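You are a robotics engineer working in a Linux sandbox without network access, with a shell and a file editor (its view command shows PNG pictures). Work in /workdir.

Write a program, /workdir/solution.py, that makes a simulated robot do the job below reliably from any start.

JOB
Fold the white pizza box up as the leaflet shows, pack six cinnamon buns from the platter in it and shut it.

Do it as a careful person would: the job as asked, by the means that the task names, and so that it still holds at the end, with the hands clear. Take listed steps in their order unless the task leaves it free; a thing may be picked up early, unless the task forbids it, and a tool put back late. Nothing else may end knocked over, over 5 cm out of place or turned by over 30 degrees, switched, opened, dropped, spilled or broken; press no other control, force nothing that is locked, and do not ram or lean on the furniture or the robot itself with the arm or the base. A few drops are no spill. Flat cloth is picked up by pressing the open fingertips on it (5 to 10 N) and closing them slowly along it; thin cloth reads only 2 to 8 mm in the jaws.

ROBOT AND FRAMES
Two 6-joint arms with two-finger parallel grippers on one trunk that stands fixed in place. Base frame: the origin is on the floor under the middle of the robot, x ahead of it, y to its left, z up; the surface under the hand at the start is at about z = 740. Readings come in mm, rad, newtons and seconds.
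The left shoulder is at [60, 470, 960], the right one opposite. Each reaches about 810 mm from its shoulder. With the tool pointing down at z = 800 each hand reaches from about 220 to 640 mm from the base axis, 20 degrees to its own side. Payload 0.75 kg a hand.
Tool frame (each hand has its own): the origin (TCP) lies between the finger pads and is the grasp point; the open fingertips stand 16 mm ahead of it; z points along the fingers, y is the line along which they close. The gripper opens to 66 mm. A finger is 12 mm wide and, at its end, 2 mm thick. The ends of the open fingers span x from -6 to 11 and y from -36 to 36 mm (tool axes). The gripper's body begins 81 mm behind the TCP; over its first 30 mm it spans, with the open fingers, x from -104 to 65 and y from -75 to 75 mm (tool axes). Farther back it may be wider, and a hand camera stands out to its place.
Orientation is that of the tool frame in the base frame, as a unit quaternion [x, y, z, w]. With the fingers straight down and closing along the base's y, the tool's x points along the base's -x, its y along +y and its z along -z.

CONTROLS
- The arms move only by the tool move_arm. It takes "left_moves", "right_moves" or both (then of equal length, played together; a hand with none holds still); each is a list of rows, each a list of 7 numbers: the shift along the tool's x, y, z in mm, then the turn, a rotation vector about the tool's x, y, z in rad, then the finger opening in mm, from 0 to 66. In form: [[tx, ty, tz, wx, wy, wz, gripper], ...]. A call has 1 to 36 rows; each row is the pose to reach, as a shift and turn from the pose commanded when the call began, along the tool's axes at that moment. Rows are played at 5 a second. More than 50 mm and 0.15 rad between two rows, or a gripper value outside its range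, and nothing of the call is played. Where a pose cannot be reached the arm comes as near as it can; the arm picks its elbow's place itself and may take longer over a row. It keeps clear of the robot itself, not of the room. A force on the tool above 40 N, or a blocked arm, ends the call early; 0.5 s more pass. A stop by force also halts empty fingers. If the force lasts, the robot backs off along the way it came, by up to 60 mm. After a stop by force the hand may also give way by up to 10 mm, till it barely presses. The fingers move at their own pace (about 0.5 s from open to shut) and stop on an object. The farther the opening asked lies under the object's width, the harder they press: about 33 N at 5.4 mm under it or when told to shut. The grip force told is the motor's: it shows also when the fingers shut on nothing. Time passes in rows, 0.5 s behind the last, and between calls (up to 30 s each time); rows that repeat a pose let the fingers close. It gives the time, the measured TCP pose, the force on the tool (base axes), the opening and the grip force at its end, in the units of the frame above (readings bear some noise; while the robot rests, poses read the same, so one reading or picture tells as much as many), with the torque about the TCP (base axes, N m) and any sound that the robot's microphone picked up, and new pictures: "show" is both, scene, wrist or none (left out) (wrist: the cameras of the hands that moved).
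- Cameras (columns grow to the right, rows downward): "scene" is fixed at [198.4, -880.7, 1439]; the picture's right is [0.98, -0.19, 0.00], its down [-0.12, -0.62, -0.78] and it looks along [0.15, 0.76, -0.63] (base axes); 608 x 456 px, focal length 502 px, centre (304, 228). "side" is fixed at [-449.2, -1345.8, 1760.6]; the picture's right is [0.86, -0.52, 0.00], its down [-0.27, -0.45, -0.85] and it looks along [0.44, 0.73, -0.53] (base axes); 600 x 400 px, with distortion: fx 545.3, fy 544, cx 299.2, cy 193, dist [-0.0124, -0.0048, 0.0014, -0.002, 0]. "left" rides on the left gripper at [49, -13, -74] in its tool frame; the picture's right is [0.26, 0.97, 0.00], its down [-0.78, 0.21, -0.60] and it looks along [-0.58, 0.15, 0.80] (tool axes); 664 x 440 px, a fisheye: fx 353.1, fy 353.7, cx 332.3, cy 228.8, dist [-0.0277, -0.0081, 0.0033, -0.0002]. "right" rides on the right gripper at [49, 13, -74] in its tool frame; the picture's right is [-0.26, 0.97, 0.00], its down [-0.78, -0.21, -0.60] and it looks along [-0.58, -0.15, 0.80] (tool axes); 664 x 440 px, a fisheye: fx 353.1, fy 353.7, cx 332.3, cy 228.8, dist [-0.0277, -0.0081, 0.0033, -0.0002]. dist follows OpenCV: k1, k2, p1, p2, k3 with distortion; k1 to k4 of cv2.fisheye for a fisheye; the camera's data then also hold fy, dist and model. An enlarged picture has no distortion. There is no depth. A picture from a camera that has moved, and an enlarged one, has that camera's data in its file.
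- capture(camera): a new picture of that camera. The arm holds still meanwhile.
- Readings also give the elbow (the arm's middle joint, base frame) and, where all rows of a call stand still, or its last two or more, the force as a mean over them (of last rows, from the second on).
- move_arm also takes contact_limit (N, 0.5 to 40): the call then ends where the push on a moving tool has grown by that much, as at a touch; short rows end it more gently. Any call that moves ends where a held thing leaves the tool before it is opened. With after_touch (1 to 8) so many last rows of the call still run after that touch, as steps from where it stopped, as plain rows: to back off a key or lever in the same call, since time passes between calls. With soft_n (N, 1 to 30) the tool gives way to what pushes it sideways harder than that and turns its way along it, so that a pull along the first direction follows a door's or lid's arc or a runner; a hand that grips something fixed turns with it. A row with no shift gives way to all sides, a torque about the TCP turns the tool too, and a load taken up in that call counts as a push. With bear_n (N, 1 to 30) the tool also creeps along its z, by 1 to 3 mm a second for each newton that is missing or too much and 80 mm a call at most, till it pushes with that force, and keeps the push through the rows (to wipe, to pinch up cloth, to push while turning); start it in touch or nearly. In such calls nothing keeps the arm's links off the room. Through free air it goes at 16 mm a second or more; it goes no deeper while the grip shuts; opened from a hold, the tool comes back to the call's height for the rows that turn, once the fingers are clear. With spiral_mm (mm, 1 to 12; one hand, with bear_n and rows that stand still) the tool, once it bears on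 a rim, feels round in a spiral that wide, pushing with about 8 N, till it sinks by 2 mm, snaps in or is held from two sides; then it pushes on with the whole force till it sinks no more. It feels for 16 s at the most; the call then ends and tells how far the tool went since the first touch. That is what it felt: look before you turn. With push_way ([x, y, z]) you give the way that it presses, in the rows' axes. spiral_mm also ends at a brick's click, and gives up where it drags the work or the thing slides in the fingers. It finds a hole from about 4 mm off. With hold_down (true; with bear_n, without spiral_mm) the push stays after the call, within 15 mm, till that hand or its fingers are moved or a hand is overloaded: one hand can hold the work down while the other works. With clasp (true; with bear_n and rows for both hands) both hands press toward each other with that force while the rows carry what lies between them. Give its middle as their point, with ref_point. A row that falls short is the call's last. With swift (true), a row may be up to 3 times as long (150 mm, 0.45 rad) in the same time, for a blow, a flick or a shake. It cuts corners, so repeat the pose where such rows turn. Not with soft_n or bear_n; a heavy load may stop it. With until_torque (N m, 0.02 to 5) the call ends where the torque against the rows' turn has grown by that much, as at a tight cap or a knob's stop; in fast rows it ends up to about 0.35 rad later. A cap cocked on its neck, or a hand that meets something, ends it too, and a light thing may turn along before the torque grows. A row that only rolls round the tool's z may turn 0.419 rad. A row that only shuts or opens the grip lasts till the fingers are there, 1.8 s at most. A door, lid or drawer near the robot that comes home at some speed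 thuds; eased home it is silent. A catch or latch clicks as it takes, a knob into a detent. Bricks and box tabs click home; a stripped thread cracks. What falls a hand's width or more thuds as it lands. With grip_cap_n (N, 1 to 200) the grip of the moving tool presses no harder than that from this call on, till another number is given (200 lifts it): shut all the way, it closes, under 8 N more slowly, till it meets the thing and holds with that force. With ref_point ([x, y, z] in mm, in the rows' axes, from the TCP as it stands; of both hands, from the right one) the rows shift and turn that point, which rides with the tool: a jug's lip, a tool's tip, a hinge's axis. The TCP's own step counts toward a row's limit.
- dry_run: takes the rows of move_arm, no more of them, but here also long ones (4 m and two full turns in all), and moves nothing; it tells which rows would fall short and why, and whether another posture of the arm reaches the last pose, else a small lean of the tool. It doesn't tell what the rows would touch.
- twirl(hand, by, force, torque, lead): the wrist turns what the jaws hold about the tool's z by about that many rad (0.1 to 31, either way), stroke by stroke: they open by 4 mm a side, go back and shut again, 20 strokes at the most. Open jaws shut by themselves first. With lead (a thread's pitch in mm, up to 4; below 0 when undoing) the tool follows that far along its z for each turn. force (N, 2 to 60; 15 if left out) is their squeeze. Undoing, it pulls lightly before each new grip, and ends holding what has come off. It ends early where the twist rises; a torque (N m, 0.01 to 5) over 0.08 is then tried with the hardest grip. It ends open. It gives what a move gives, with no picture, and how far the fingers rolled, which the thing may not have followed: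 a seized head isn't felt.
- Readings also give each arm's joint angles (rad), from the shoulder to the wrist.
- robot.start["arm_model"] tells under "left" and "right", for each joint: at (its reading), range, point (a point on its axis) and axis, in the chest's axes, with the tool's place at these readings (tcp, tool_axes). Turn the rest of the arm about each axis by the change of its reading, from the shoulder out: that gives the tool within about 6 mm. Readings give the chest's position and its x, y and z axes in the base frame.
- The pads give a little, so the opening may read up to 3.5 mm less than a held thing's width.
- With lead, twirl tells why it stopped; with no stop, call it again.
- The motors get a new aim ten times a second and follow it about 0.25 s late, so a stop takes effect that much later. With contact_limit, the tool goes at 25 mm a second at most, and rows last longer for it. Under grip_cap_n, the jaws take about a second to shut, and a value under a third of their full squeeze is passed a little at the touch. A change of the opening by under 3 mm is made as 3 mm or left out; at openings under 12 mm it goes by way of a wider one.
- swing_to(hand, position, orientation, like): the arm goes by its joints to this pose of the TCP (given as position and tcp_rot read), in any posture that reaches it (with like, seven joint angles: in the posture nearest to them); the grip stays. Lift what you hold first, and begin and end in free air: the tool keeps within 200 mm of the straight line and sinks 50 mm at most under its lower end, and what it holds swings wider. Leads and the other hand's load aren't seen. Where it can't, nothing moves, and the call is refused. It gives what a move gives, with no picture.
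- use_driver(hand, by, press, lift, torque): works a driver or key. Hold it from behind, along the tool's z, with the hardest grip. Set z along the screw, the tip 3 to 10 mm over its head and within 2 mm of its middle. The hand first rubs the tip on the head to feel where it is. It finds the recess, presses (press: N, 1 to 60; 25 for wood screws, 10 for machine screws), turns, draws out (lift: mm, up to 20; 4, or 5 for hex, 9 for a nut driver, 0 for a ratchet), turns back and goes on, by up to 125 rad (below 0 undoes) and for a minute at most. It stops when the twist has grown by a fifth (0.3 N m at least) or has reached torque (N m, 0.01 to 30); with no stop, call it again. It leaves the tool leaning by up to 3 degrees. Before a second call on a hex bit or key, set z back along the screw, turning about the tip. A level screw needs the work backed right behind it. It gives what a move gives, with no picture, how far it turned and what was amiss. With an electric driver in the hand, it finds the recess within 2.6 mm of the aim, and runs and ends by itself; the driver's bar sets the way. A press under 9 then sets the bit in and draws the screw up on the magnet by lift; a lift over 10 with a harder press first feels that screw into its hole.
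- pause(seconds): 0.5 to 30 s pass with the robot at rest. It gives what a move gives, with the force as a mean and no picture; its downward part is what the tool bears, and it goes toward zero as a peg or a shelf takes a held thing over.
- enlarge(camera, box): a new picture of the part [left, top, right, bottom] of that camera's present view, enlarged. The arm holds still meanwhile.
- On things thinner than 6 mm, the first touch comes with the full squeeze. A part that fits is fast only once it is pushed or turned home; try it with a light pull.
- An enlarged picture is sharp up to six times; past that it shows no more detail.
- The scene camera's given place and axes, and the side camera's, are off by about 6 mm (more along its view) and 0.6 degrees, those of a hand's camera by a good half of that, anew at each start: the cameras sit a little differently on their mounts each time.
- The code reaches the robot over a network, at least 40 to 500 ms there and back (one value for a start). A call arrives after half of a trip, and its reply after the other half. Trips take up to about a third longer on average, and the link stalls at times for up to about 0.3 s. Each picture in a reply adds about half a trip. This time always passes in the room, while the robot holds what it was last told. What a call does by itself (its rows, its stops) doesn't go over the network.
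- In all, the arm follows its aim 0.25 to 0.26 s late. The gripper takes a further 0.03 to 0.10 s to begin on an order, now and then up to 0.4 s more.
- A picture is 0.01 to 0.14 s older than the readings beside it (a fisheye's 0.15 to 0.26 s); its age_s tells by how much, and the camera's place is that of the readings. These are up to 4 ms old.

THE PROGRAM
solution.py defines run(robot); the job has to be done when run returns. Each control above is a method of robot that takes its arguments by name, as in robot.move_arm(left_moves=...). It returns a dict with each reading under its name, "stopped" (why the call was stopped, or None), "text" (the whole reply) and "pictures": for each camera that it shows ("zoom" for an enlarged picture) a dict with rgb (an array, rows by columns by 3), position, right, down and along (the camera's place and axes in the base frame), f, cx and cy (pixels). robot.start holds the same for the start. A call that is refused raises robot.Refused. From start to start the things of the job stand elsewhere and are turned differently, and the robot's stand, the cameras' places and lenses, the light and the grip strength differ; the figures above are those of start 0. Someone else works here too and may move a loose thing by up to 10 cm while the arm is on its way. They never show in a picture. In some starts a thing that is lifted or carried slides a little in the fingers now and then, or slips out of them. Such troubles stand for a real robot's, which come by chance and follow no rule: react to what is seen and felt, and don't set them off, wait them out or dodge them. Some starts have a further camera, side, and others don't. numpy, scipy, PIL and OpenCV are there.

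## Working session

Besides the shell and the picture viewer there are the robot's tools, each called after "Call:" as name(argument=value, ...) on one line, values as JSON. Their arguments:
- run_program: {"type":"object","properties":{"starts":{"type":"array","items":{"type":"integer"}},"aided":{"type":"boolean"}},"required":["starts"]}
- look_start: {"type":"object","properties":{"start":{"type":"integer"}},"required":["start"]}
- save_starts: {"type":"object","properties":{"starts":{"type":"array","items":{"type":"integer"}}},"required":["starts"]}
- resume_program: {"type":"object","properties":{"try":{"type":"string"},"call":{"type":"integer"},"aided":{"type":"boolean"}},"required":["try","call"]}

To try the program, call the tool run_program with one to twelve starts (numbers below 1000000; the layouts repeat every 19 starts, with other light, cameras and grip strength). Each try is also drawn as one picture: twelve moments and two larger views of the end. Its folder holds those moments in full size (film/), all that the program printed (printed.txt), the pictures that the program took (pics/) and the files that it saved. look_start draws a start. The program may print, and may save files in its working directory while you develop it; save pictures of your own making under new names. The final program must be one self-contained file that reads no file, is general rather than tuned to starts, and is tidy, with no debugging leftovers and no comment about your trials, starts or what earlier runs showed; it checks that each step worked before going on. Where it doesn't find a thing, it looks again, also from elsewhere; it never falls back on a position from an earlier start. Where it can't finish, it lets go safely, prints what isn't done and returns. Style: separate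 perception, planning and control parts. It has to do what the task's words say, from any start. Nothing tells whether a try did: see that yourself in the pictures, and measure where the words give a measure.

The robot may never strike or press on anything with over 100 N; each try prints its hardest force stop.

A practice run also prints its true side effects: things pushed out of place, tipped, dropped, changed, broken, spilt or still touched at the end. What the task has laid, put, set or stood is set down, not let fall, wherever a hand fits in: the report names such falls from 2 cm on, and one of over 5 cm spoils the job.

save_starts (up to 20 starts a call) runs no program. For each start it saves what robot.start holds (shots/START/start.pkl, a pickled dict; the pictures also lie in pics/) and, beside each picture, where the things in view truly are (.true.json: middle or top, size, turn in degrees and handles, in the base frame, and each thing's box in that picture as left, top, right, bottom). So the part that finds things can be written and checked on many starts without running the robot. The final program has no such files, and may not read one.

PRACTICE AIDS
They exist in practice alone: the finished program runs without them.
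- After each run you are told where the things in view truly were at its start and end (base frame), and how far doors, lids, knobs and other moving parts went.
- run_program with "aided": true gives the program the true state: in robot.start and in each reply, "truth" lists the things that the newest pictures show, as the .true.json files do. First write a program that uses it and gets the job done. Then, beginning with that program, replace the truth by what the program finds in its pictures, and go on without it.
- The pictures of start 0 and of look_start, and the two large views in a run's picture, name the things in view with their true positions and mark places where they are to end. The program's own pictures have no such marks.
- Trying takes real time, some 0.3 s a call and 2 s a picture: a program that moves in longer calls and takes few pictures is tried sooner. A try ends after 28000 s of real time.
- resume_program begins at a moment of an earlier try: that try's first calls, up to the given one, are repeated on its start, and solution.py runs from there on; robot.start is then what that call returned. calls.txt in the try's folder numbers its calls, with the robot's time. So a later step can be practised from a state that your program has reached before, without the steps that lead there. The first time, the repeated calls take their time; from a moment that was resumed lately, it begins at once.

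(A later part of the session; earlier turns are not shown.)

View /tmp/packed.png

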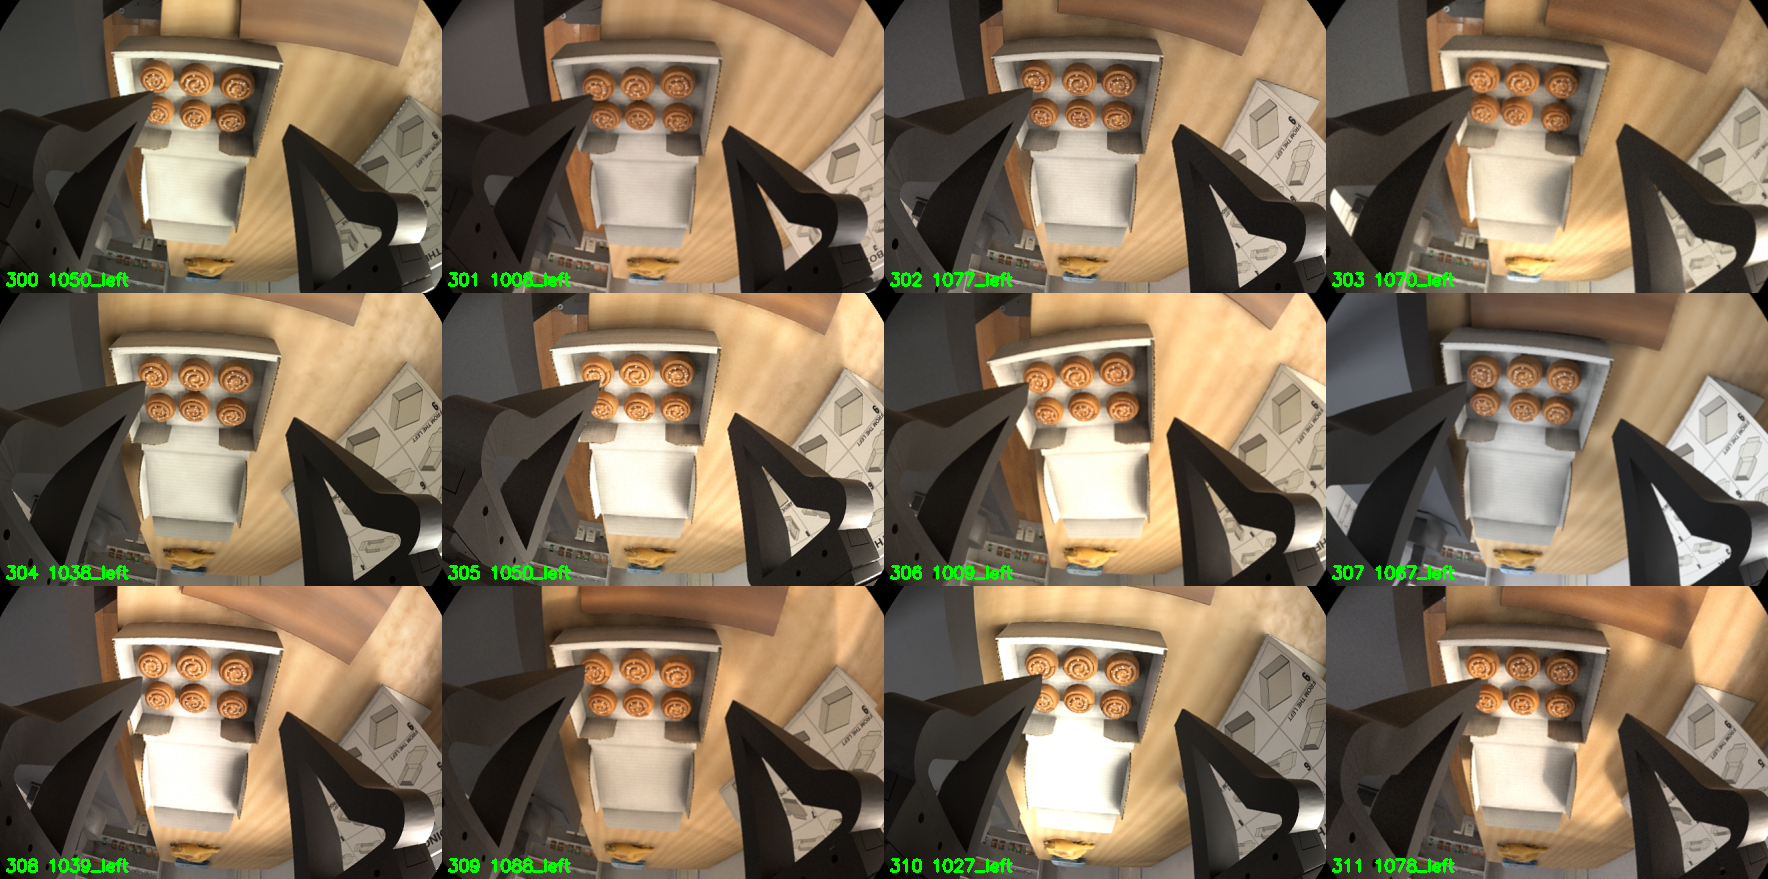

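View /tmp/shut.png

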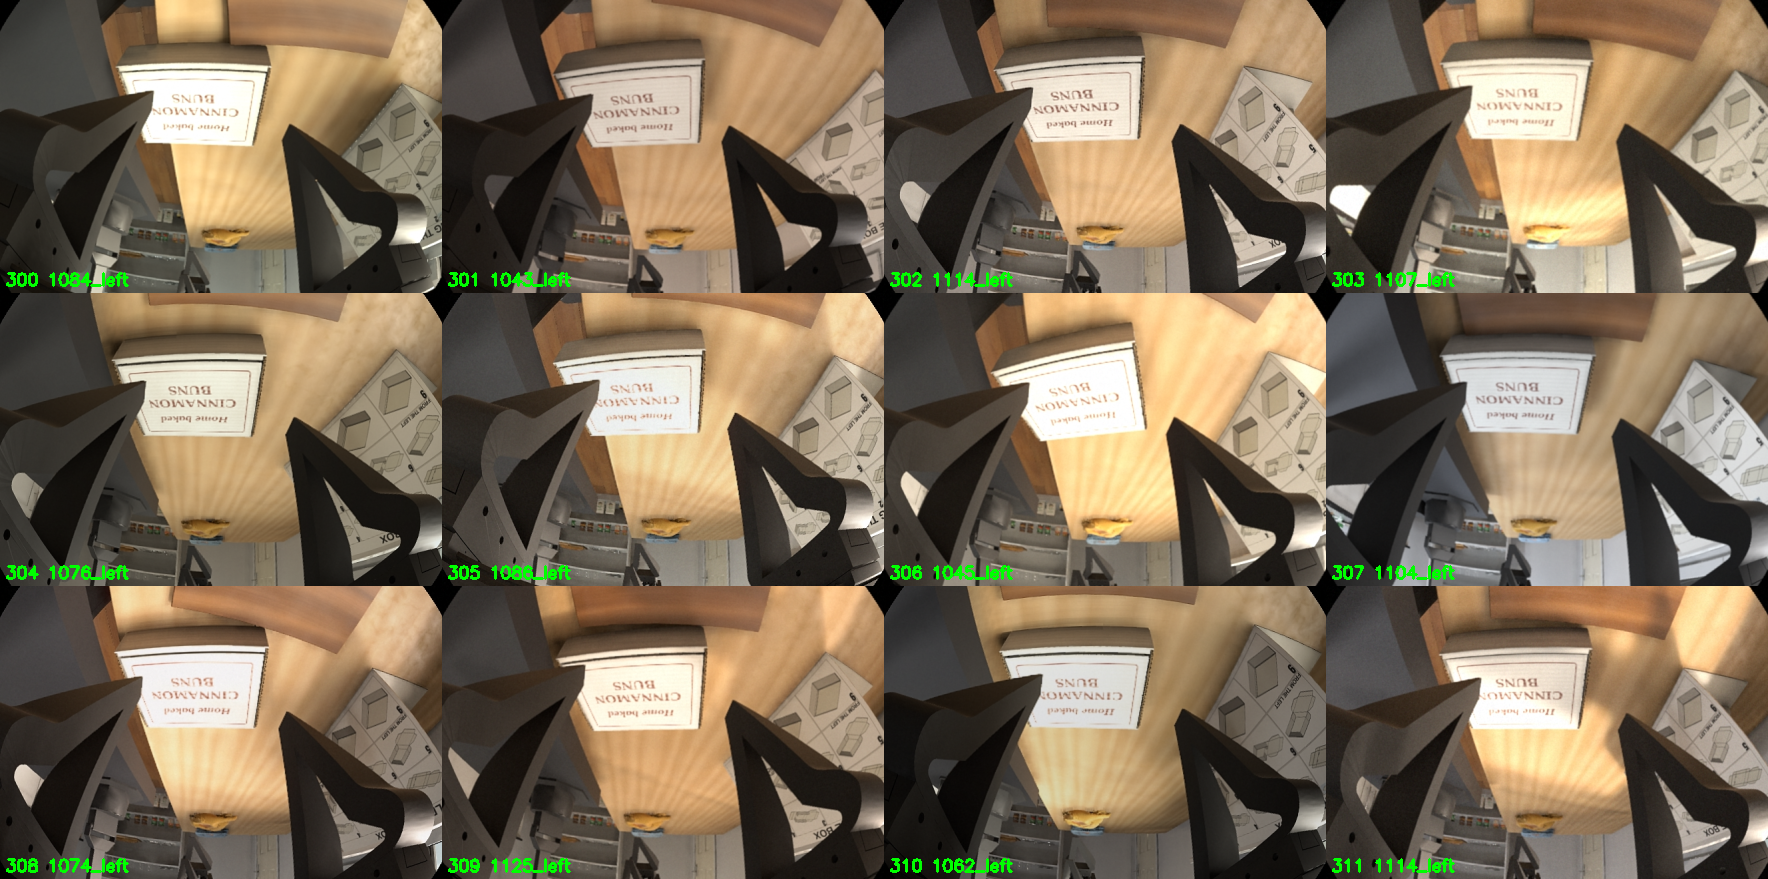

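```bash
cd /workdir; stat -c '%y %n' runs/118_start3*/film.png | sort | tail -1
```

```text
1970-01-01 00:00:00.000000000 +0000 runs/118_start311/film.png
```

Call:
run_program(starts=[312,313,314,315,316,317,318])

```text
start 312: the program ran to its end; ended at 1647 s after 1017 calls; force stops 3, the hardest at 48 N; side effects: none; picture: runs/119_start312/film.png
truly, at the start (base frame, mm): white pizza box middle [447.0, -191.0, 741.0], turned 173.0 degrees; cinnamon bun middle [484.0, 141.0, 762.0], turned -148.0 degrees; white pizza box inside top [447.0, -193.0, 743.0], turned 173.0 degrees; cinnamon bun middle [551.0, 41.0, 762.0], turned 53.0 degrees; cinnamon bun middle [384.0, 76.0, 762.0], turned 145.0 degrees; cinnamon bun middle [401.0, 158.0, 762.0], turned 78.0 degrees; cinnamon bun middle [467.0, 59.0, 762.0], turned -81.0 degrees; cinnamon bun middle [568.0, 124.0, 762.0], turned -14.0 degrees; platter middle [476.0, 100.0, 745.0], turned -102.0 degrees; white pizza box right side middle [320.0, -175.0, 741.0], turned to 0.0 degrees (shut 90.0, open 0.0); white pizza box inner wall middle [469.0, -20.0, 741.0], turned to -0.0 degrees (shut 90.0, open 0.0); white pizza box right front ear middle [334.0, -63.0, 741.0], turned to -0.0 degrees (shut 90.0, open 0.0); white pizza box wall top middle [465.0, -49.0, 741.0], turned to -0.0 degrees (shut 90.0, open 0.0); white pizza box right back ear middle [306.0, -287.0, 741.0], turned to 0.0 degrees (shut 90.0, open 0.0); white pizza box front wall middle [461.0, -79.0, 741.0], turned to -0.0 degrees (shut 90.0, open 0.0); white pizza box back wall middle [433.0, -304.0, 741.0], turned to -0.0 degrees (shut 90.0, open 0.0)
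truly, at the end (base frame, mm): white pizza box middle [314.0, -88.0, 741.0], turned -176.0 degrees; cinnamon bun middle [377.0, -122.0, 755.0], turned 111.0 degrees; white pizza box inside top [314.0, -89.0, 743.0], turned -176.0 degrees; cinnamon bun middle [258.0, -131.0, 755.0], turned 93.0 degrees; cinnamon bun middle [318.0, -127.0, 755.0], turned -150.0 degrees; cinnamon bun middle [370.0, -57.0, 755.0], turned -77.0 degrees; white pizza box wall top middle [307.0, -4.0, 795.0], turned to 83.0 degrees (shut 90.0, open 0.0); white pizza box left front ear middle [380.0, 1.0, 768.0], turned to 89.6 degrees (shut 90.0, open 0.0); platter middle [476.0, 100.0, 745.0], turned -102.0 degrees; white pizza box front wall middle [307.0, -1.0, 768.0], turned to 89.5 degrees (shut 90.0, open 0.0); white pizza box inner wall middle [308.0, -8.0, 769.0], turned to 96.2 degrees (shut 90.0, open 0.0); white pizza box lid flap middle [308.0, -13.0, 771.0], turned to 86.9 degrees (shut 90.0, open 0.0); white pizza box right front ear middle [235.0, -10.0, 768.0], turned to 89.6 degrees (shut 90.0, open 0.0); white pizza box lid middle [314.0, -95.0, 794.0], turned to 92.9 degrees (shut 90.0, open 0.0); white pizza box left lid wing middle [411.0, -84.0, 773.0], turned to 88.8 degrees (shut 90.0, open 0.0); white pizza box left side middle [415.0, -80.0, 768.0], turned to 89.4 degrees (shut 90.0, open 0.0)
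truly, parts that move: white pizza box right side turns from 90 (shut) to 0 (open) degrees: 0 at the start, 0 to 141.6 on the way, 88.9 at the end; white pizza box inner wall turns from 90 (shut) to 0 (open) degrees: -0 at the start, -0 to 153.7 on the way, 96.2 at the end; white pizza box right front ear turns from 90 (shut) to 0 (open) degrees: -0 at the start, -14.4 to 98.3 on the way, 89.6 at the end; white pizza box wall top turns from 90 (shut) to 0 (open) degrees: -0 at the start, -0.6 to 84.2 on the way, 83 at the end; white pizza box right back ear turns from 90 (shut) to 0 (open) degrees: 0 at the start, -14.4 to 90.1 on the way, 89.5 at the end; white pizza box front wall turns from 90 (shut) to 0 (open) degrees: -0 at the start, -0.1 to 92.3 on the way, 89.5 at the end; white pizza box back wall turns from 90 (shut) to 0 (open) degrees: -0 at the start, -0.1 to 90.5 on the way, 87.7 at the end; white pizza box left side turns from 90 (shut) to 0 (open) degrees: 0 at the start, 0 to 138.3 on the way, 89.4 at the end
Done: find the blank
Done: clear the blank
Done: fold the sides up
Done: turn the front ears in
Done: crease the inner wall
Done: crease the front wall
Done: lock the front wall
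Done: turn the back ears in
Done: fold the lid's wings
Done: fold the lid's flap
Done: raise the back wall
Done: pack the buns
Done: shut the lid

start 313: the program ran to its end; ended at 1834 s after 1076 calls; force stops 2, the hardest at 40 N; side effects: none; picture: runs/119_start313/film.png
truly, at the start (base frame, mm): white pizza box middle [333.0, -170.0, 741.0], turned -171.0 degrees; cinnamon bun middle [251.0, 106.0, 762.0], turned 157.0 degrees; white pizza box inside top [333.0, -172.0, 743.0], turned -171.0 degrees; cinnamon bun middle [336.0, 106.0, 762.0], turned -69.0 degrees; cinnamon bun middle [337.0, 190.0, 762.0], turned -136.0 degrees; cinnamon bun middle [252.0, 190.0, 762.0], turned 90.0 degrees; cinnamon bun middle [422.0, 189.0, 762.0], turned -2.0 degrees; cinnamon bun middle [324.0, -75.0, 755.0], turned 133.0 degrees; platter middle [336.0, 148.0, 745.0], turned -90.0 degrees; white pizza box front wall middle [315.0, -58.0, 741.0], turned to -0.0 degrees (shut 90.0, open 0.0); white pizza box wall top middle [310.0, -29.0, 741.0], turned to 0.0 degrees (shut 90.0, open 0.0); white pizza box right side middle [207.0, -190.0, 741.0], turned to 0.0 degrees (shut 90.0, open 0.0); white pizza box left side middle [460.0, -150.0, 741.0], turned to 0.0 degrees (shut 90.0, open 0.0); white pizza box inner wall middle [306.0, 0.0, 741.0], turned to -0.0 degrees (shut 90.0, open 0.0); white pizza box right front ear middle [189.0, -79.0, 741.0], turned to 0.0 degrees (shut 90.0, open 0.0); white pizza box left front ear middle [442.0, -39.0, 741.0], turned to 0.0 degrees (shut 90.0, open 0.0)
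truly, at the end (base frame, mm): white pizza box middle [321.0, -87.0, 741.0], turned -172.0 degrees; cinnamon bun middle [318.0, -67.0, 755.0], turned 163.0 degrees; white pizza box inside top [321.0, -88.0, 743.0], turned -172.0 degrees; cinnamon bun middle [385.0, -120.0, 755.0], turned -177.0 degrees; cinnamon bun middle [267.0, -129.0, 755.0], turned -159.0 degrees; cinnamon bun middle [325.0, -127.0, 755.0], turned -103.0 degrees; cinnamon bun middle [377.0, -54.0, 755.0], turned -11.0 degrees; cinnamon bun middle [260.0, -74.0, 755.0], turned -46.0 degrees; platter middle [336.0, 148.0, 745.0], turned -90.0 degrees; white pizza box wall top middle [310.0, -4.0, 795.0], turned to 84.6 degrees (shut 90.0, open 0.0); white pizza box left front ear middle [382.0, 6.0, 768.0], turned to 89.6 degrees (shut 90.0, open 0.0); white pizza box front wall middle [309.0, -1.0, 768.0], turned to 89.5 degrees (shut 90.0, open 0.0); white pizza box inner wall middle [310.0, -8.0, 769.0], turned to 94.6 degrees (shut 90.0, open 0.0); white pizza box lid flap middle [311.0, -12.0, 771.0], turned to 87.1 degrees (shut 90.0, open 0.0); white pizza box right front ear middle [238.0, -14.0, 768.0], turned to 89.6 degrees (shut 90.0, open 0.0); white pizza box lid middle [322.0, -94.0, 794.0], turned to 92.7 degrees (shut 90.0, open 0.0)
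truly, parts that move: white pizza box front wall turns from 90 (shut) to 0 (open) degrees: -0 at the start, -0.1 to 92.4 on the way, 89.5 at the end; white pizza box wall top turns from 90 (shut) to 0 (open) degrees: 0 at the start, -0.7 to 85.8 on the way, 84.6 at the end; white pizza box right side turns from 90 (shut) to 0 (open) degrees: 0 at the start, 0 to 143.3 on the way, 89 at the end; white pizza box left side turns from 90 (shut) to 0 (open) degrees: 0 at the start, 0 to 143.4 on the way, 89 at the end; white pizza box inner wall turns from 90 (shut) to 0 (open) degrees: -0 at the start, -0.1 to 151.9 on the way, 94.6 at the end; white pizza box right front ear turns from 90 (shut) to 0 (open) degrees: 0 at the start, -18.8 to 99.6 on the way, 89.6 at the end; white pizza box left front ear turns from 90 (shut) to 0 (open) degrees: 0 at the start, -21.8 to 99.6 on the way, 89.6 at the end; white pizza box back wall turns from 90 (shut) to 0 (open) degrees: -0 at the start, -0.3 to 90.5 on the way, 87.7 at the end
Done: find the blank
Done: clear the blank
Done: fold the sides up
Done: turn the front ears in
Done: crease the inner wall
Done: crease the front wall
Done: lock the front wall
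Done: turn the back ears in
Done: fold the lid's wings
Done: fold the lid's flap
Done: raise the back wall
Done: pack the buns
Done: shut the lid

start 314: the program ran to its end; ended at 2191 s after 1296 calls; force stops 2, the hardest at 45 N; side effects: none; picture: runs/119_start314/film.png
truly, at the start (base frame, mm): white pizza box middle [454.0, -242.0, 741.0], turned -172.0 degrees; cinnamon bun middle [320.0, 58.0, 762.0], turned 157.0 degrees; white pizza box inside top [454.0, -244.0, 743.0], turned -172.0 degrees; cinnamon bun middle [320.0, 142.0, 762.0], turned 90.0 degrees; cinnamon bun middle [490.0, 142.0, 762.0], turned -2.0 degrees; cinnamon bun middle [405.0, 142.0, 762.0], turned -136.0 degrees; cinnamon bun middle [490.0, 58.0, 762.0], turned 65.0 degrees; cinnamon bun middle [405.0, 58.0, 762.0], turned -69.0 degrees; white pizza box right front ear middle [311.0, -148.0, 741.0], turned to -0.0 degrees (shut 90.0, open 0.0); white pizza box right side middle [327.0, -260.0, 741.0], turned to 0.0 degrees (shut 90.0, open 0.0); platter middle [405.0, 100.0, 745.0], turned -90.0 degrees; white pizza box front wall middle [438.0, -130.0, 741.0], turned to -0.0 degrees (shut 90.0, open 0.0); white pizza box wall top middle [433.0, -100.0, 741.0], turned to -0.0 degrees (shut 90.0, open 0.0); white pizza box inner wall middle [429.0, -71.0, 741.0], turned to -0.0 degrees (shut 90.0, open 0.0); white pizza box right back ear middle [343.0, -371.0, 741.0], turned to 0.0 degrees (shut 90.0, open 0.0); white pizza box back wall middle [470.0, -354.0, 741.0], turned to -0.0 degrees (shut 90.0, open 0.0)
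truly, at the end (base frame, mm): white pizza box middle [332.0, -69.0, 741.0], turned 179.0 degrees; cinnamon bun middle [392.0, -112.0, 755.0], turned 134.0 degrees; white pizza box inside top [332.0, -71.0, 743.0], turned 179.0 degrees; cinnamon bun middle [273.0, -108.0, 755.0], turned 178.0 degrees; cinnamon bun middle [327.0, -111.0, 755.0], turned -158.0 degrees; cinnamon bun middle [388.0, -44.0, 755.0], turned -65.0 degrees; cinnamon bun middle [273.0, -43.0, 755.0], turned -84.0 degrees; cinnamon bun middle [332.0, -45.0, 755.0], turned 62.0 degrees; white pizza box wall top middle [333.0, 14.0, 795.0], turned to 81.6 degrees (shut 90.0, open 0.0); platter middle [405.0, 105.0, 745.0], turned -91.0 degrees; white pizza box front wall middle [334.0, 18.0, 768.0], turned to 89.5 degrees (shut 90.0, open 0.0); white pizza box inner wall middle [333.0, 10.0, 769.0], turned to 97.5 degrees (shut 90.0, open 0.0); white pizza box left front ear middle [406.0, 13.0, 769.0], turned to 89.6 degrees (shut 90.0, open 0.0); white pizza box right front ear middle [261.0, 15.0, 769.0], turned to 89.6 degrees (shut 90.0, open 0.0); white pizza box lid flap middle [331.0, -136.0, 954.0], turned to 41.9 degrees (shut 90.0, open 0.0); white pizza box left side middle [434.0, -71.0, 768.0], turned to 89.0 degrees (shut 90.0, open 0.0)
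truly, parts that move: white pizza box right front ear turns from 90 (shut) to 0 (open) degrees: -0 at the start, -13.9 to 94.6 on the way, 89.6 at the end; white pizza box right side turns from 90 (shut) to 0 (open) degrees: 0 at the start, 0 to 139.9 on the way, 88.9 at the end; white pizza box front wall turns from 90 (shut) to 0 (open) degrees: -0 at the start, -0.1 to 90.9 on the way, 89.5 at the end; white pizza box wall top turns from 90 (shut) to 0 (open) degrees: -0 at the start, -0.6 to 84.2 on the way, 81.6 at the end; white pizza box inner wall turns from 90 (shut) to 0 (open) degrees: -0 at the start, -0 to 153.7 on the way, 97.5 at the end; white pizza box right back ear turns from 90 (shut) to 0 (open) degrees: 0 at the start, -13.9 to 90.4 on the way, 90.4 at the end; white pizza box back wall turns from 90 (shut) to 0 (open) degrees: -0 at the start, -0.1 to 91 on the way, 90.5 at the end; white pizza box left side turns from 90 (shut) to 0 (open) degrees: 0 at the start, 0 to 142.4 on the way, 89 at the end
Done: find the blank
Done: clear the blank
Done: fold the sides up
Done: turn the front ears in
Done: crease the inner wall
Done: crease the front wall
Done: lock the front wall
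Done: turn the back ears in
Done: fold the lid's wings
Done: fold the lid's flap
Done: raise the back wall
Done: pack the buns
Not done: shut the lid; the lid would not stay shut

start 315: the program ran to its end; ended at 1879 s after 1019 calls; force stops 4, the hardest at 52 N; side effects: none; picture: runs/119_start315/film.png
truly, at the start (base frame, mm): white pizza box middle [358.0, -183.0, 741.0], turned -164.0 degrees; cinnamon bun middle [266.0, 183.0, 762.0], turned 91.0 degrees; white pizza box inside top [358.0, -185.0, 743.0], turned -164.0 degrees; cinnamon bun middle [351.0, 184.0, 762.0], turned -135.0 degrees; cinnamon bun middle [438.0, 102.0, 762.0], turned 66.0 degrees; cinnamon bun middle [353.0, 101.0, 762.0], turned -68.0 degrees; cinnamon bun middle [268.0, 99.0, 762.0], turned 158.0 degrees; cinnamon bun middle [436.0, 186.0, 762.0], turned -1.0 degrees; white pizza box front wall middle [327.0, -74.0, 741.0], turned to -0.0 degrees (shut 90.0, open 0.0); white pizza box wall top middle [319.0, -45.0, 741.0], turned to -0.0 degrees (shut 90.0, open 0.0); white pizza box inner wall middle [311.0, -17.0, 741.0], turned to -0.0 degrees (shut 90.0, open 0.0); platter middle [352.0, 143.0, 745.0], turned -89.0 degrees; white pizza box left front ear middle [451.0, -40.0, 741.0], turned to -0.0 degrees (shut 90.0, open 0.0); white pizza box right front ear middle [204.0, -109.0, 741.0], turned to -0.0 degrees (shut 90.0, open 0.0); white pizza box left side middle [481.0, -149.0, 741.0], turned to 0.0 degrees (shut 90.0, open 0.0); white pizza box right side middle [234.0, -218.0, 741.0], turned to 0.0 degrees (shut 90.0, open 0.0)
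truly, at the end (base frame, mm): white pizza box middle [321.0, -77.0, 741.0], turned -171.0 degrees; cinnamon bun middle [384.0, -105.0, 755.0], turned 155.0 degrees; white pizza box inside top [322.0, -78.0, 743.0], turned -171.0 degrees; cinnamon bun middle [270.0, -125.0, 755.0], turned -156.0 degrees; cinnamon bun middle [328.0, -117.0, 755.0], turned -146.0 degrees; cinnamon bun middle [372.0, -41.0, 755.0], turned -21.0 degrees; cinnamon bun middle [260.0, -61.0, 755.0], turned -43.0 degrees; cinnamon bun middle [321.0, -56.0, 755.0], turned 67.0 degrees; platter middle [352.0, 143.0, 745.0], turned -89.0 degrees; white pizza box wall top middle [308.0, 6.0, 795.0], turned to 83.8 degrees (shut 90.0, open 0.0); white pizza box left front ear middle [380.0, 17.0, 768.0], turned to 89.6 degrees (shut 90.0, open 0.0); white pizza box front wall middle [308.0, 9.0, 768.0], turned to 89.5 degrees (shut 90.0, open 0.0); white pizza box lid flap middle [310.0, -2.0, 774.0], turned to 87.8 degrees (shut 90.0, open 0.0); white pizza box inner wall middle [309.0, 2.0, 769.0], turned to 95.4 degrees (shut 90.0, open 0.0); white pizza box right front ear middle [237.0, -6.0, 768.0], turned to 89.6 degrees (shut 90.0, open 0.0); white pizza box lid middle [323.0, -84.0, 795.0], turned to 91.9 degrees (shut 90.0, open 0.0)
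truly, parts that move: white pizza box front wall turns from 90 (shut) to 0 (open) degrees: -0 at the start, -1.9 to 91.4 on the way, 89.5 at the end; white pizza box wall top turns from 90 (shut) to 0 (open) degrees: -0 at the start, -0.3 to 85.1 on the way, 83.8 at the end; white pizza box inner wall turns from 90 (shut) to 0 (open) degrees: -0 at the start, -0 to 148.3 on the way, 95.4 at the end; white pizza box left front ear turns from 90 (shut) to 0 (open) degrees: -0 at the start, -22.2 to 97.8 on the way, 89.6 at the end; white pizza box right front ear turns from 90 (shut) to 0 (open) degrees: -0 at the start, -8.7 to 99.6 on the way, 89.6 at the end; white pizza box left side turns from 90 (shut) to 0 (open) degrees: 0 at the start, 0 to 145.6 on the way, 89 at the end; white pizza box right side turns from 90 (shut) to 0 (open) degrees: 0 at the start, 0 to 139 on the way, 89 at the end; white pizza box back wall turns from 90 (shut) to 0 (open) degrees: -0 at the start, -0.2 to 90.5 on the way, 87.6 at the end
Done: find the blank
Done: clear the blank
Done: fold the sides up
Done: turn the front ears in
Done: crease the inner wall
Done: crease the front wall
Done: lock the front wall
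Done: turn the back ears in
Done: fold the lid's wings
Done: fold the lid's flap
Done: raise the back wall
Done: pack the buns
Done: shut the lid

start 316: the program ran to its end; ended at 1634 s after 995 calls; force stops 3, the hardest at 40 N; side effects: none; picture: runs/119_start316/film.png
truly, at the start (base frame, mm): white pizza box middle [437.0, -229.0, 741.0], turned -178.0 degrees; cinnamon bun middle [392.0, 38.0, 762.0], turned 165.0 degrees; white pizza box inside top [437.0, -231.0, 743.0], turned -178.0 degrees; cinnamon bun middle [561.0, 63.0, 762.0], turned 73.0 degrees; cinnamon bun middle [476.0, 50.0, 762.0], turned -61.0 degrees; cinnamon bun middle [548.0, 146.0, 762.0], turned 6.0 degrees; cinnamon bun middle [380.0, 121.0, 762.0], turned 98.0 degrees; cinnamon bun middle [464.0, 133.0, 762.0], turned -128.0 degrees; platter middle [470.0, 92.0, 745.0], turned -82.0 degrees; white pizza box inner wall middle [431.0, -57.0, 741.0], turned to -0.0 degrees (shut 90.0, open 0.0); white pizza box right front ear middle [305.0, -122.0, 741.0], turned to -0.0 degrees (shut 90.0, open 0.0); white pizza box right side middle [309.0, -234.0, 741.0], turned to 0.0 degrees (shut 90.0, open 0.0); white pizza box wall top middle [432.0, -86.0, 741.0], turned to -0.0 degrees (shut 90.0, open 0.0); white pizza box front wall middle [433.0, -116.0, 741.0], turned to -0.0 degrees (shut 90.0, open 0.0); white pizza box right back ear middle [314.0, -347.0, 741.0], turned to 0.0 degrees (shut 90.0, open 0.0); white pizza box back wall middle [442.0, -343.0, 741.0], turned to -0.0 degrees (shut 90.0, open 0.0)
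truly, at the end (base frame, mm): white pizza box middle [308.0, -99.0, 741.0], turned -176.0 degrees; cinnamon bun middle [371.0, -138.0, 755.0], turned 139.0 degrees; white pizza box inside top [308.0, -100.0, 743.0], turned -176.0 degrees; cinnamon bun middle [250.0, -144.0, 755.0], turned 155.0 degrees; cinnamon bun middle [308.0, -134.0, 755.0], turned 169.0 degrees; cinnamon bun middle [365.0, -71.0, 755.0], turned -17.0 degrees; cinnamon bun middle [246.0, -79.0, 755.0], turned -131.0 degrees; cinnamon bun middle [309.0, -76.0, 755.0], turned 61.0 degrees; white pizza box wall top middle [302.0, -15.0, 795.0], turned to 82.7 degrees (shut 90.0, open 0.0); platter middle [470.0, 94.0, 745.0], turned -82.0 degrees; white pizza box left front ear middle [374.0, -11.0, 768.0], turned to 89.6 degrees (shut 90.0, open 0.0); white pizza box front wall middle [302.0, -12.0, 768.0], turned to 89.5 degrees (shut 90.0, open 0.0); white pizza box inner wall middle [302.0, -19.0, 769.0], turned to 96.4 degrees (shut 90.0, open 0.0); white pizza box lid flap middle [302.0, -24.0, 772.0], turned to 87.6 degrees (shut 90.0, open 0.0); white pizza box right front ear middle [230.0, -21.0, 768.0], turned to 89.6 degrees (shut 90.0, open 0.0); white pizza box lid middle [308.0, -106.0, 794.0], turned to 92.2 degrees (shut 90.0, open 0.0)
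truly, parts that move: white pizza box inner wall turns from 90 (shut) to 0 (open) degrees: -0 at the start, -0 to 151.1 on the way, 96.4 at the end; white pizza box right front ear turns from 90 (shut) to 0 (open) degrees: -0 at the start, -16.4 to 100.8 on the way, 89.6 at the end; white pizza box right side turns from 90 (shut) to 0 (open) degrees: 0 at the start, 0 to 142.2 on the way, 88.9 at the end; white pizza box wall top turns from 90 (shut) to 0 (open) degrees: -0 at the start, -0.6 to 84 on the way, 82.7 at the end; white pizza box front wall turns from 90 (shut) to 0 (open) degrees: -0 at the start, -0.1 to 92.9 on the way, 89.5 at the end; white pizza box right back ear turns from 90 (shut) to 0 (open) degrees: 0 at the start, -16.4 to 90.8 on the way, 89.6 at the end; white pizza box back wall turns from 90 (shut) to 0 (open) degrees: -0 at the start, -0.5 to 90.5 on the way, 88 at the end; white pizza box left side turns from 90 (shut) to 0 (open) degrees: 0 at the start, 0 to 142.9 on the way, 89 at the end
Done: find the blank
Done: clear the blank
Done: fold the sides up
Done: turn the front ears in
Done: crease the inner wall
Done: crease the front wall
Done: lock the front wall
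Done: turn the back ears in
Done: fold the lid's wings
Done: fold the lid's flap
Done: raise the back wall
Done: pack the buns
Done: shut the lid

start 317: the program ran to its end; ended at 2044 s after 1131 calls; force stops 2, the hardest at 44 N; side effects: none; picture: runs/119_start317/film.png
truly, at the start (base frame, mm): white pizza box middle [374.0, -222.0, 741.0], turned -180.0 degrees; cinnamon bun middle [458.0, 181.0, 762.0], turned -6.0 degrees; white pizza box inside top [374.0, -223.0, 743.0], turned -180.0 degrees; cinnamon bun middle [288.0, 195.0, 762.0], turned 86.0 degrees; cinnamon bun middle [366.0, 104.0, 762.0], turned -73.0 degrees; cinnamon bun middle [451.0, 98.0, 762.0], turned 61.0 degrees; cinnamon bun middle [282.0, 111.0, 762.0], turned 153.0 degrees; cinnamon bun middle [373.0, 188.0, 762.0], turned -140.0 degrees; white pizza box front wall middle [374.0, -108.0, 741.0], turned to -0.0 degrees (shut 90.0, open 0.0); white pizza box wall top middle [374.0, -78.0, 741.0], turned to -0.0 degrees (shut 90.0, open 0.0); white pizza box inner wall middle [374.0, -49.0, 741.0], turned to -0.0 degrees (shut 90.0, open 0.0); white pizza box left front ear middle [502.0, -109.0, 741.0], turned to -0.0 degrees (shut 90.0, open 0.0); white pizza box left side middle [503.0, -222.0, 741.0], turned to 0.0 degrees (shut 90.0, open 0.0); white pizza box right front ear middle [246.0, -109.0, 741.0], turned to -0.0 degrees (shut 90.0, open 0.0); white pizza box right side middle [246.0, -222.0, 741.0], turned to 0.0 degrees (shut 90.0, open 0.0); white pizza box back wall middle [374.0, -335.0, 741.0], turned to -0.0 degrees (shut 90.0, open 0.0)
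truly, at the end (base frame, mm): white pizza box middle [309.0, -83.0, 741.0], turned -178.0 degrees; cinnamon bun middle [368.0, -121.0, 755.0], turned 137.0 degrees; white pizza box inside top [309.0, -84.0, 743.0], turned -178.0 degrees; cinnamon bun middle [252.0, -123.0, 755.0], turned 122.0 degrees; cinnamon bun middle [306.0, -118.0, 755.0], turned -115.0 degrees; cinnamon bun middle [363.0, -53.0, 755.0], turned -38.0 degrees; cinnamon bun middle [246.0, -57.0, 755.0], turned -73.0 degrees; cinnamon bun middle [305.0, -55.0, 755.0], turned 61.0 degrees; platter middle [370.0, 146.0, 745.0], turned -94.0 degrees; white pizza box wall top middle [306.0, 1.0, 795.0], turned to 83.8 degrees (shut 90.0, open 0.0); white pizza box front wall middle [306.0, 4.0, 768.0], turned to 89.5 degrees (shut 90.0, open 0.0); white pizza box left front ear middle [379.0, 3.0, 768.0], turned to 89.6 degrees (shut 90.0, open 0.0); white pizza box inner wall middle [306.0, -3.0, 769.0], turned to 95.4 degrees (shut 90.0, open 0.0); white pizza box lid flap middle [306.0, -7.0, 772.0], turned to 87.3 degrees (shut 90.0, open 0.0); white pizza box right front ear middle [234.0, -2.0, 768.0], turned to 89.6 degrees (shut 90.0, open 0.0); white pizza box lid middle [309.0, -90.0, 794.0], turned to 92.4 degrees (shut 90.0, open 0.0)
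truly, parts that move: white pizza box front wall turns from 90 (shut) to 0 (open) degrees: -0 at the start, -0.1 to 94 on the way, 89.5 at the end; white pizza box wall top turns from 90 (shut) to 0 (open) degrees: -0 at the start, -0.2 to 85.4 on the way, 83.8 at the end; white pizza box inner wall turns from 90 (shut) to 0 (open) degrees: -0 at the start, -0 to 153.7 on the way, 95.4 at the end; white pizza box left front ear turns from 90 (shut) to 0 (open) degrees: -0 at the start, -23.8 to 115.7 on the way, 89.6 at the end; white pizza box left side turns from 90 (shut) to 0 (open) degrees: 0 at the start, 0 to 144.8 on the way, 89 at the end; white pizza box right front ear turns from 90 (shut) to 0 (open) degrees: -0 at the start, -16.9 to 107.1 on the way, 89.6 at the end; white pizza box right side turns from 90 (shut) to 0 (open) degrees: 0 at the start, 0 to 142.4 on the way, 89 at the end; white pizza box back wall turns from 90 (shut) to 0 (open) degrees: -0 at the start, -0.2 to 90.5 on the way, 87.6 at the end
Done: find the blank
Done: clear the blank
Done: fold the sides up
Done: turn the front ears in
Done: crease the inner wall
Done: crease the front wall
Done: lock the front wall
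Done: turn the back ears in
Done: fold the lid's wings
Done: fold the lid's flap
Done: raise the back wall
Done: pack the buns
Done: shut the lid

start 318: the program ran to its end; ended at 1822 s after 1087 calls; force stops 1, the hardest at 51 N; side effects: none; picture: runs/119_start318/film.png
truly, at the start (base frame, mm): white pizza box middle [373.0, -169.0, 741.0], turned 176.0 degrees; cinnamon bun middle [266.0, 77.0, 762.0], turned 173.0 degrees; white pizza box inside top [372.0, -170.0, 743.0], turned 176.0 degrees; cinnamon bun middle [429.0, 124.0, 762.0], turned 81.0 degrees; cinnamon bun middle [347.0, 100.0, 762.0], turned -53.0 degrees; cinnamon bun middle [324.0, 181.0, 762.0], turned -120.0 degrees; cinnamon bun middle [405.0, 205.0, 762.0], turned 14.0 degrees; cinnamon bun middle [242.0, 157.0, 762.0], turned 106.0 degrees; platter middle [335.0, 141.0, 745.0], turned -74.0 degrees; white pizza box right front ear middle [252.0, -48.0, 741.0], turned to -0.0 degrees (shut 90.0, open 0.0); white pizza box front wall middle [380.0, -56.0, 741.0], turned to -0.0 degrees (shut 90.0, open 0.0); white pizza box wall top middle [382.0, -26.0, 741.0], turned to -0.0 degrees (shut 90.0, open 0.0); white pizza box right side middle [245.0, -160.0, 741.0], turned to 0.0 degrees (shut 90.0, open 0.0); white pizza box inner wall middle [384.0, 3.0, 741.0], turned to -0.0 degrees (shut 90.0, open 0.0); white pizza box right back ear middle [237.0, -272.0, 741.0], turned to 0.0 degrees (shut 90.0, open 0.0); white pizza box left front ear middle [508.0, -65.0, 741.0], turned to -0.0 degrees (shut 90.0, open 0.0)
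truly, at the end (base frame, mm): white pizza box middle [318.0, -71.0, 741.0], turned -180.0 degrees; cinnamon bun middle [379.0, -109.0, 755.0], turned -164.0 degrees; white pizza box inside top [318.0, -72.0, 743.0], turned -180.0 degrees; cinnamon bun middle [262.0, -110.0, 755.0], turned -119.0 degrees; cinnamon bun middle [316.0, -108.0, 755.0], turned 40.0 degrees; cinnamon bun middle [376.0, -44.0, 755.0], turned -110.0 degrees; cinnamon bun middle [260.0, -45.0, 755.0], turned -90.0 degrees; cinnamon bun middle [318.0, -41.0, 755.0], turned 91.0 degrees; platter middle [335.0, 141.0, 745.0], turned -74.0 degrees; white pizza box wall top middle [318.0, 13.0, 795.0], turned to 83.7 degrees (shut 90.0, open 0.0); white pizza box front wall middle [318.0, 16.0, 768.0], turned to 89.5 degrees (shut 90.0, open 0.0); white pizza box inner wall middle [318.0, 9.0, 769.0], turned to 95.5 degrees (shut 90.0, open 0.0); white pizza box left front ear middle [390.0, 13.0, 768.0], turned to 89.6 degrees (shut 90.0, open 0.0); white pizza box lid flap middle [318.0, 5.0, 771.0], turned to 86.8 degrees (shut 90.0, open 0.0); white pizza box right front ear middle [245.0, 12.0, 768.0], turned to 89.6 degrees (shut 90.0, open 0.0); white pizza box lid middle [318.0, -78.0, 794.0], turned to 93.0 degrees (shut 90.0, open 0.0)
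truly, parts that move: white pizza box right front ear turns from 90 (shut) to 0 (open) degrees: -0 at the start, -14.5 to 103.5 on the way, 89.6 at the end; white pizza box front wall turns from 90 (shut) to 0 (open) degrees: -0 at the start, -0.1 to 93.7 on the way, 89.5 at the end; white pizza box wall top turns from 90 (shut) to 0 (open) degrees: -0 at the start, -0.7 to 85.1 on the way, 83.7 at the end; white pizza box right side turns from 90 (shut) to 0 (open) degrees: 0 at the start, 0 to 140.8 on the way, 89.1 at the end; white pizza box inner wall turns from 90 (shut) to 0 (open) degrees: -0 at the start, -0 to 150.8 on the way, 95.5 at the end; white pizza box right back ear turns from 90 (shut) to 0 (open) degrees: 0 at the start, -14.4 to 90 on the way, 89.5 at the end; white pizza box left front ear turns from 90 (shut) to 0 (open) degrees: -0 at the start, -8.2 to 116.8 on the way, 89.6 at the end; white pizza box back wall turns from 90 (shut) to 0 (open) degrees: -0 at the start, -1 to 90.5 on the way, 87.6 at the end
Done: find the blank
Done: clear the blank
Done: fold the sides up
Done: turn the front ears in
Done: crease the inner wall
Done: crease the front wall
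Done: lock the front wall
Done: turn the back ears in
Done: fold the lid's wings
Done: fold the lid's flap
Done: raise the back wall
Done: pack the buns
Done: shut the lid
```

```bash
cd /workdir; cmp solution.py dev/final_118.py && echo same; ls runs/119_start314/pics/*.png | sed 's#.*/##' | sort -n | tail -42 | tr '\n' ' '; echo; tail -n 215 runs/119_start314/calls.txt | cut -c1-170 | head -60
```

```text
same
1026_left.png 1046_left.png 1049_left.png 1053_left.png 1056_left.png 1073_left.png 1076_left.png 1080_left.png 1083_left.png 1103_left.png 1106_left.png 1109_right.png 1139_left.png 1143_left.png 1149_right.png 1150_left.png 1151_right.png 1152_left.png 1157_left.png 1192_left.png 1197_left.png 1202_right.png 1203_left.png 1204_right.png 1205_left.png 1210_left.png 1246_left.png 1250_left.png 1255_right.png 1256_left.png 1257_right.png 1258_left.png 1263_left.png 1300_left.png 1304_left.png 1309_right.png 1310_left.png 1311_right.png 1312_left.png 1317_left.png 1354_left.png 1358_left.png 
1082 1758.3 s move_arm
1083 1759.3 s move_arm
1084 1762.7 s move_arm
1085 1762.8 s capture
1086 1762.9 s capture
1087 1786.7 s capture
1088 1786.8 s capture
1089 1789.3 s move_arm
1090 1792.7 s move_arm
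1091 1793.7 s move_arm
1092 1795.3 s move_arm
1093 1795.3 s capture
1094 1799.5 s move_arm
1095 1800.9 s move_arm
1096 1801.9 s move_arm
1097 1804.7 s move_arm
1098 1806.0 s move_arm
1099 1807.6 s move_arm
1100 1811.4 s move_arm
1101 1812.4 s move_arm
1102 1813.5 s move_arm
1103 1814.8 s move_arm
1104 1815.8 s move_arm
1105 1817.0 s move_arm
1106 1818.9 s move_arm
1107 1820.5 s move_arm
1108 1822.7 s move_arm
1109 1824.0 s move_arm
1110 1825.5 s move_arm
1111 1826.9 s move_arm
1112 1828.7 s move_arm
1113 1830.1 s move_arm
1114 1831.4 s move_arm
1115 1832.4 s move_arm
1116 1833.6 s move_arm
1117 1835.0 s move_arm
1118 1836.2 s move_arm
1119 1837.3 s move_arm
1120 1838.5 s move_arm
1121 1839.7 s move_arm
1122 1841.1 s move_arm
1123 1842.5 s move_arm
1124 1843.6 s move_arm
1125 1844.6 s move_arm
1126 1848.2 s move_arm
1127 1851.8 s move_arm
1128 1851.9 s capture
1129 1854.1 s move_arm
1130 1855.7 s move_arm
1131 1859.3 s move_arm
1132 1859.4 s capture
1133 1862.9 s move_arm
1134 1864.8 s move_arm
1135 1865.8 s move_arm
1136 1869.4 s move_arm
1137 1869.5 s capture
1138 1869.7 s capture
1139 1890.9 s capture
1140 1891.1 s capture
1141 1892.8 s move_arm
```

View /workdir/runs/119_start314/film.png

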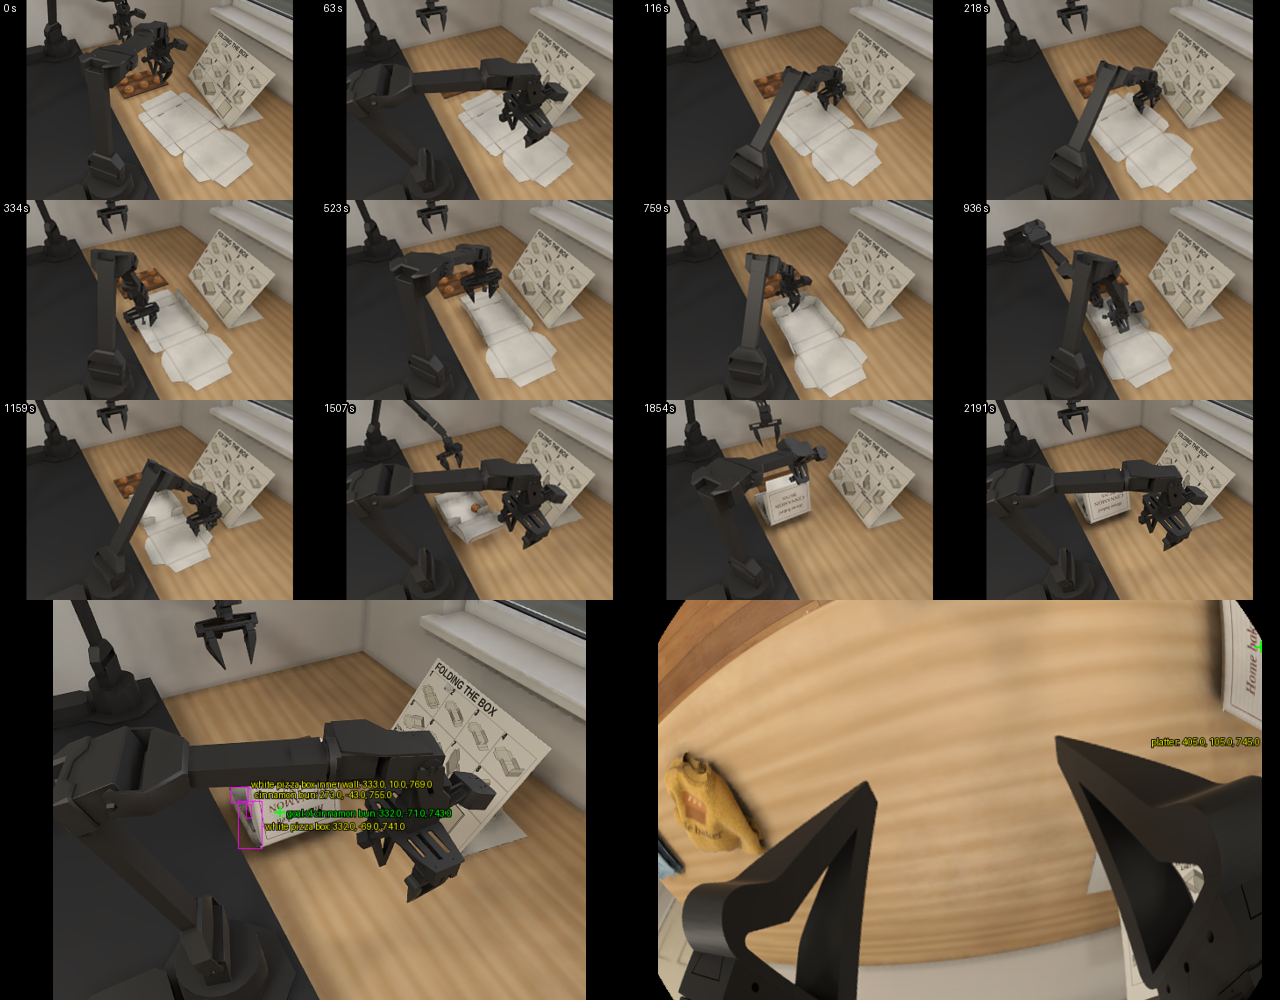

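```bash
cd /workdir && cat > /tmp/mm.py <<'EOF'
import sys,cv2,numpy as np
d=sys.argv[1]; L=[]
for n in sys.argv[2:]:
    im=cv2.imread('%s/pics/%s.png'%(d,n)); cv2.putText(im,n,(5,430),0,0.7,(0,255,0),2); L.append(im)
while len(L)%3: L.append(L[0]*0)
cv2.imwrite('/tmp/m2.png',np.vstack([np.hstack(L[i:i+3]) for i in range(0,len(L),3)]))
EOF
python3 /tmp/mm.py runs/119_start314 1106_left 1109_right 1139_left 1143_left 1149_right 1150_left 1192_left 1354_left 1358_left; ls runs/119_start314/film; sed -n 1040,1082p runs/119_start314/calls.txt | cut -c1-60 | tr '\n' ';'
```

```text
00_0s.png
01_63s.png
02_116s.png
03_218s.png
04_334s.png
05_523s.png
06_759s.png
07_936s.png
08_1159s.png
09_1507s.png
10_1854s.png
11_2191s.png
1040 1679.2 s capture;1041 1681.4 s move_arm;1042 1684.0 s move_arm;1043 1684.1 s capture;1044 1686.7 s move_arm;1045 1688.8 s move_arm;1046 1688.9 s capture;1047 1694.4 s move_arm;1048 1695.8 s move_arm;1049 1696.8 s move_arm;1050 1699.7 s move_arm;1051 1701.1 s move_arm;1052 1702.5 s move_arm;1053 1708.7 s move_arm;1054 1709.7 s move_arm;1055 1710.7 s move_arm;1056 1712.1 s move_arm;1057 1713.0 s move_arm;1058 1714.3 s move_arm;1059 1716.1 s move_arm;1060 1717.9 s move_arm;1061 1718.8 s move_arm;1062 1719.8 s move_arm;1063 1720.8 s move_arm;1064 1723.0 s move_arm;1065 1724.4 s move_arm;1066 1725.7 s move_arm;1067 1727.1 s move_arm;1068 1728.9 s move_arm;1069 1730.3 s move_arm;1070 1731.7 s move_arm;1071 1733.6 s move_arm;1072 1735.0 s move_arm;1073 1736.0 s move_arm;1074 1739.6 s move_arm;1075 1743.2 s move_arm;1076 1743.2 s capture;1077 1746.6 s move_arm;1078 1748.2 s move_arm;1079 1751.8 s move_arm;1080 1751.8 s capture;1081 1756.4 s move_arm;1082 1758.3 s move_arm;
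```

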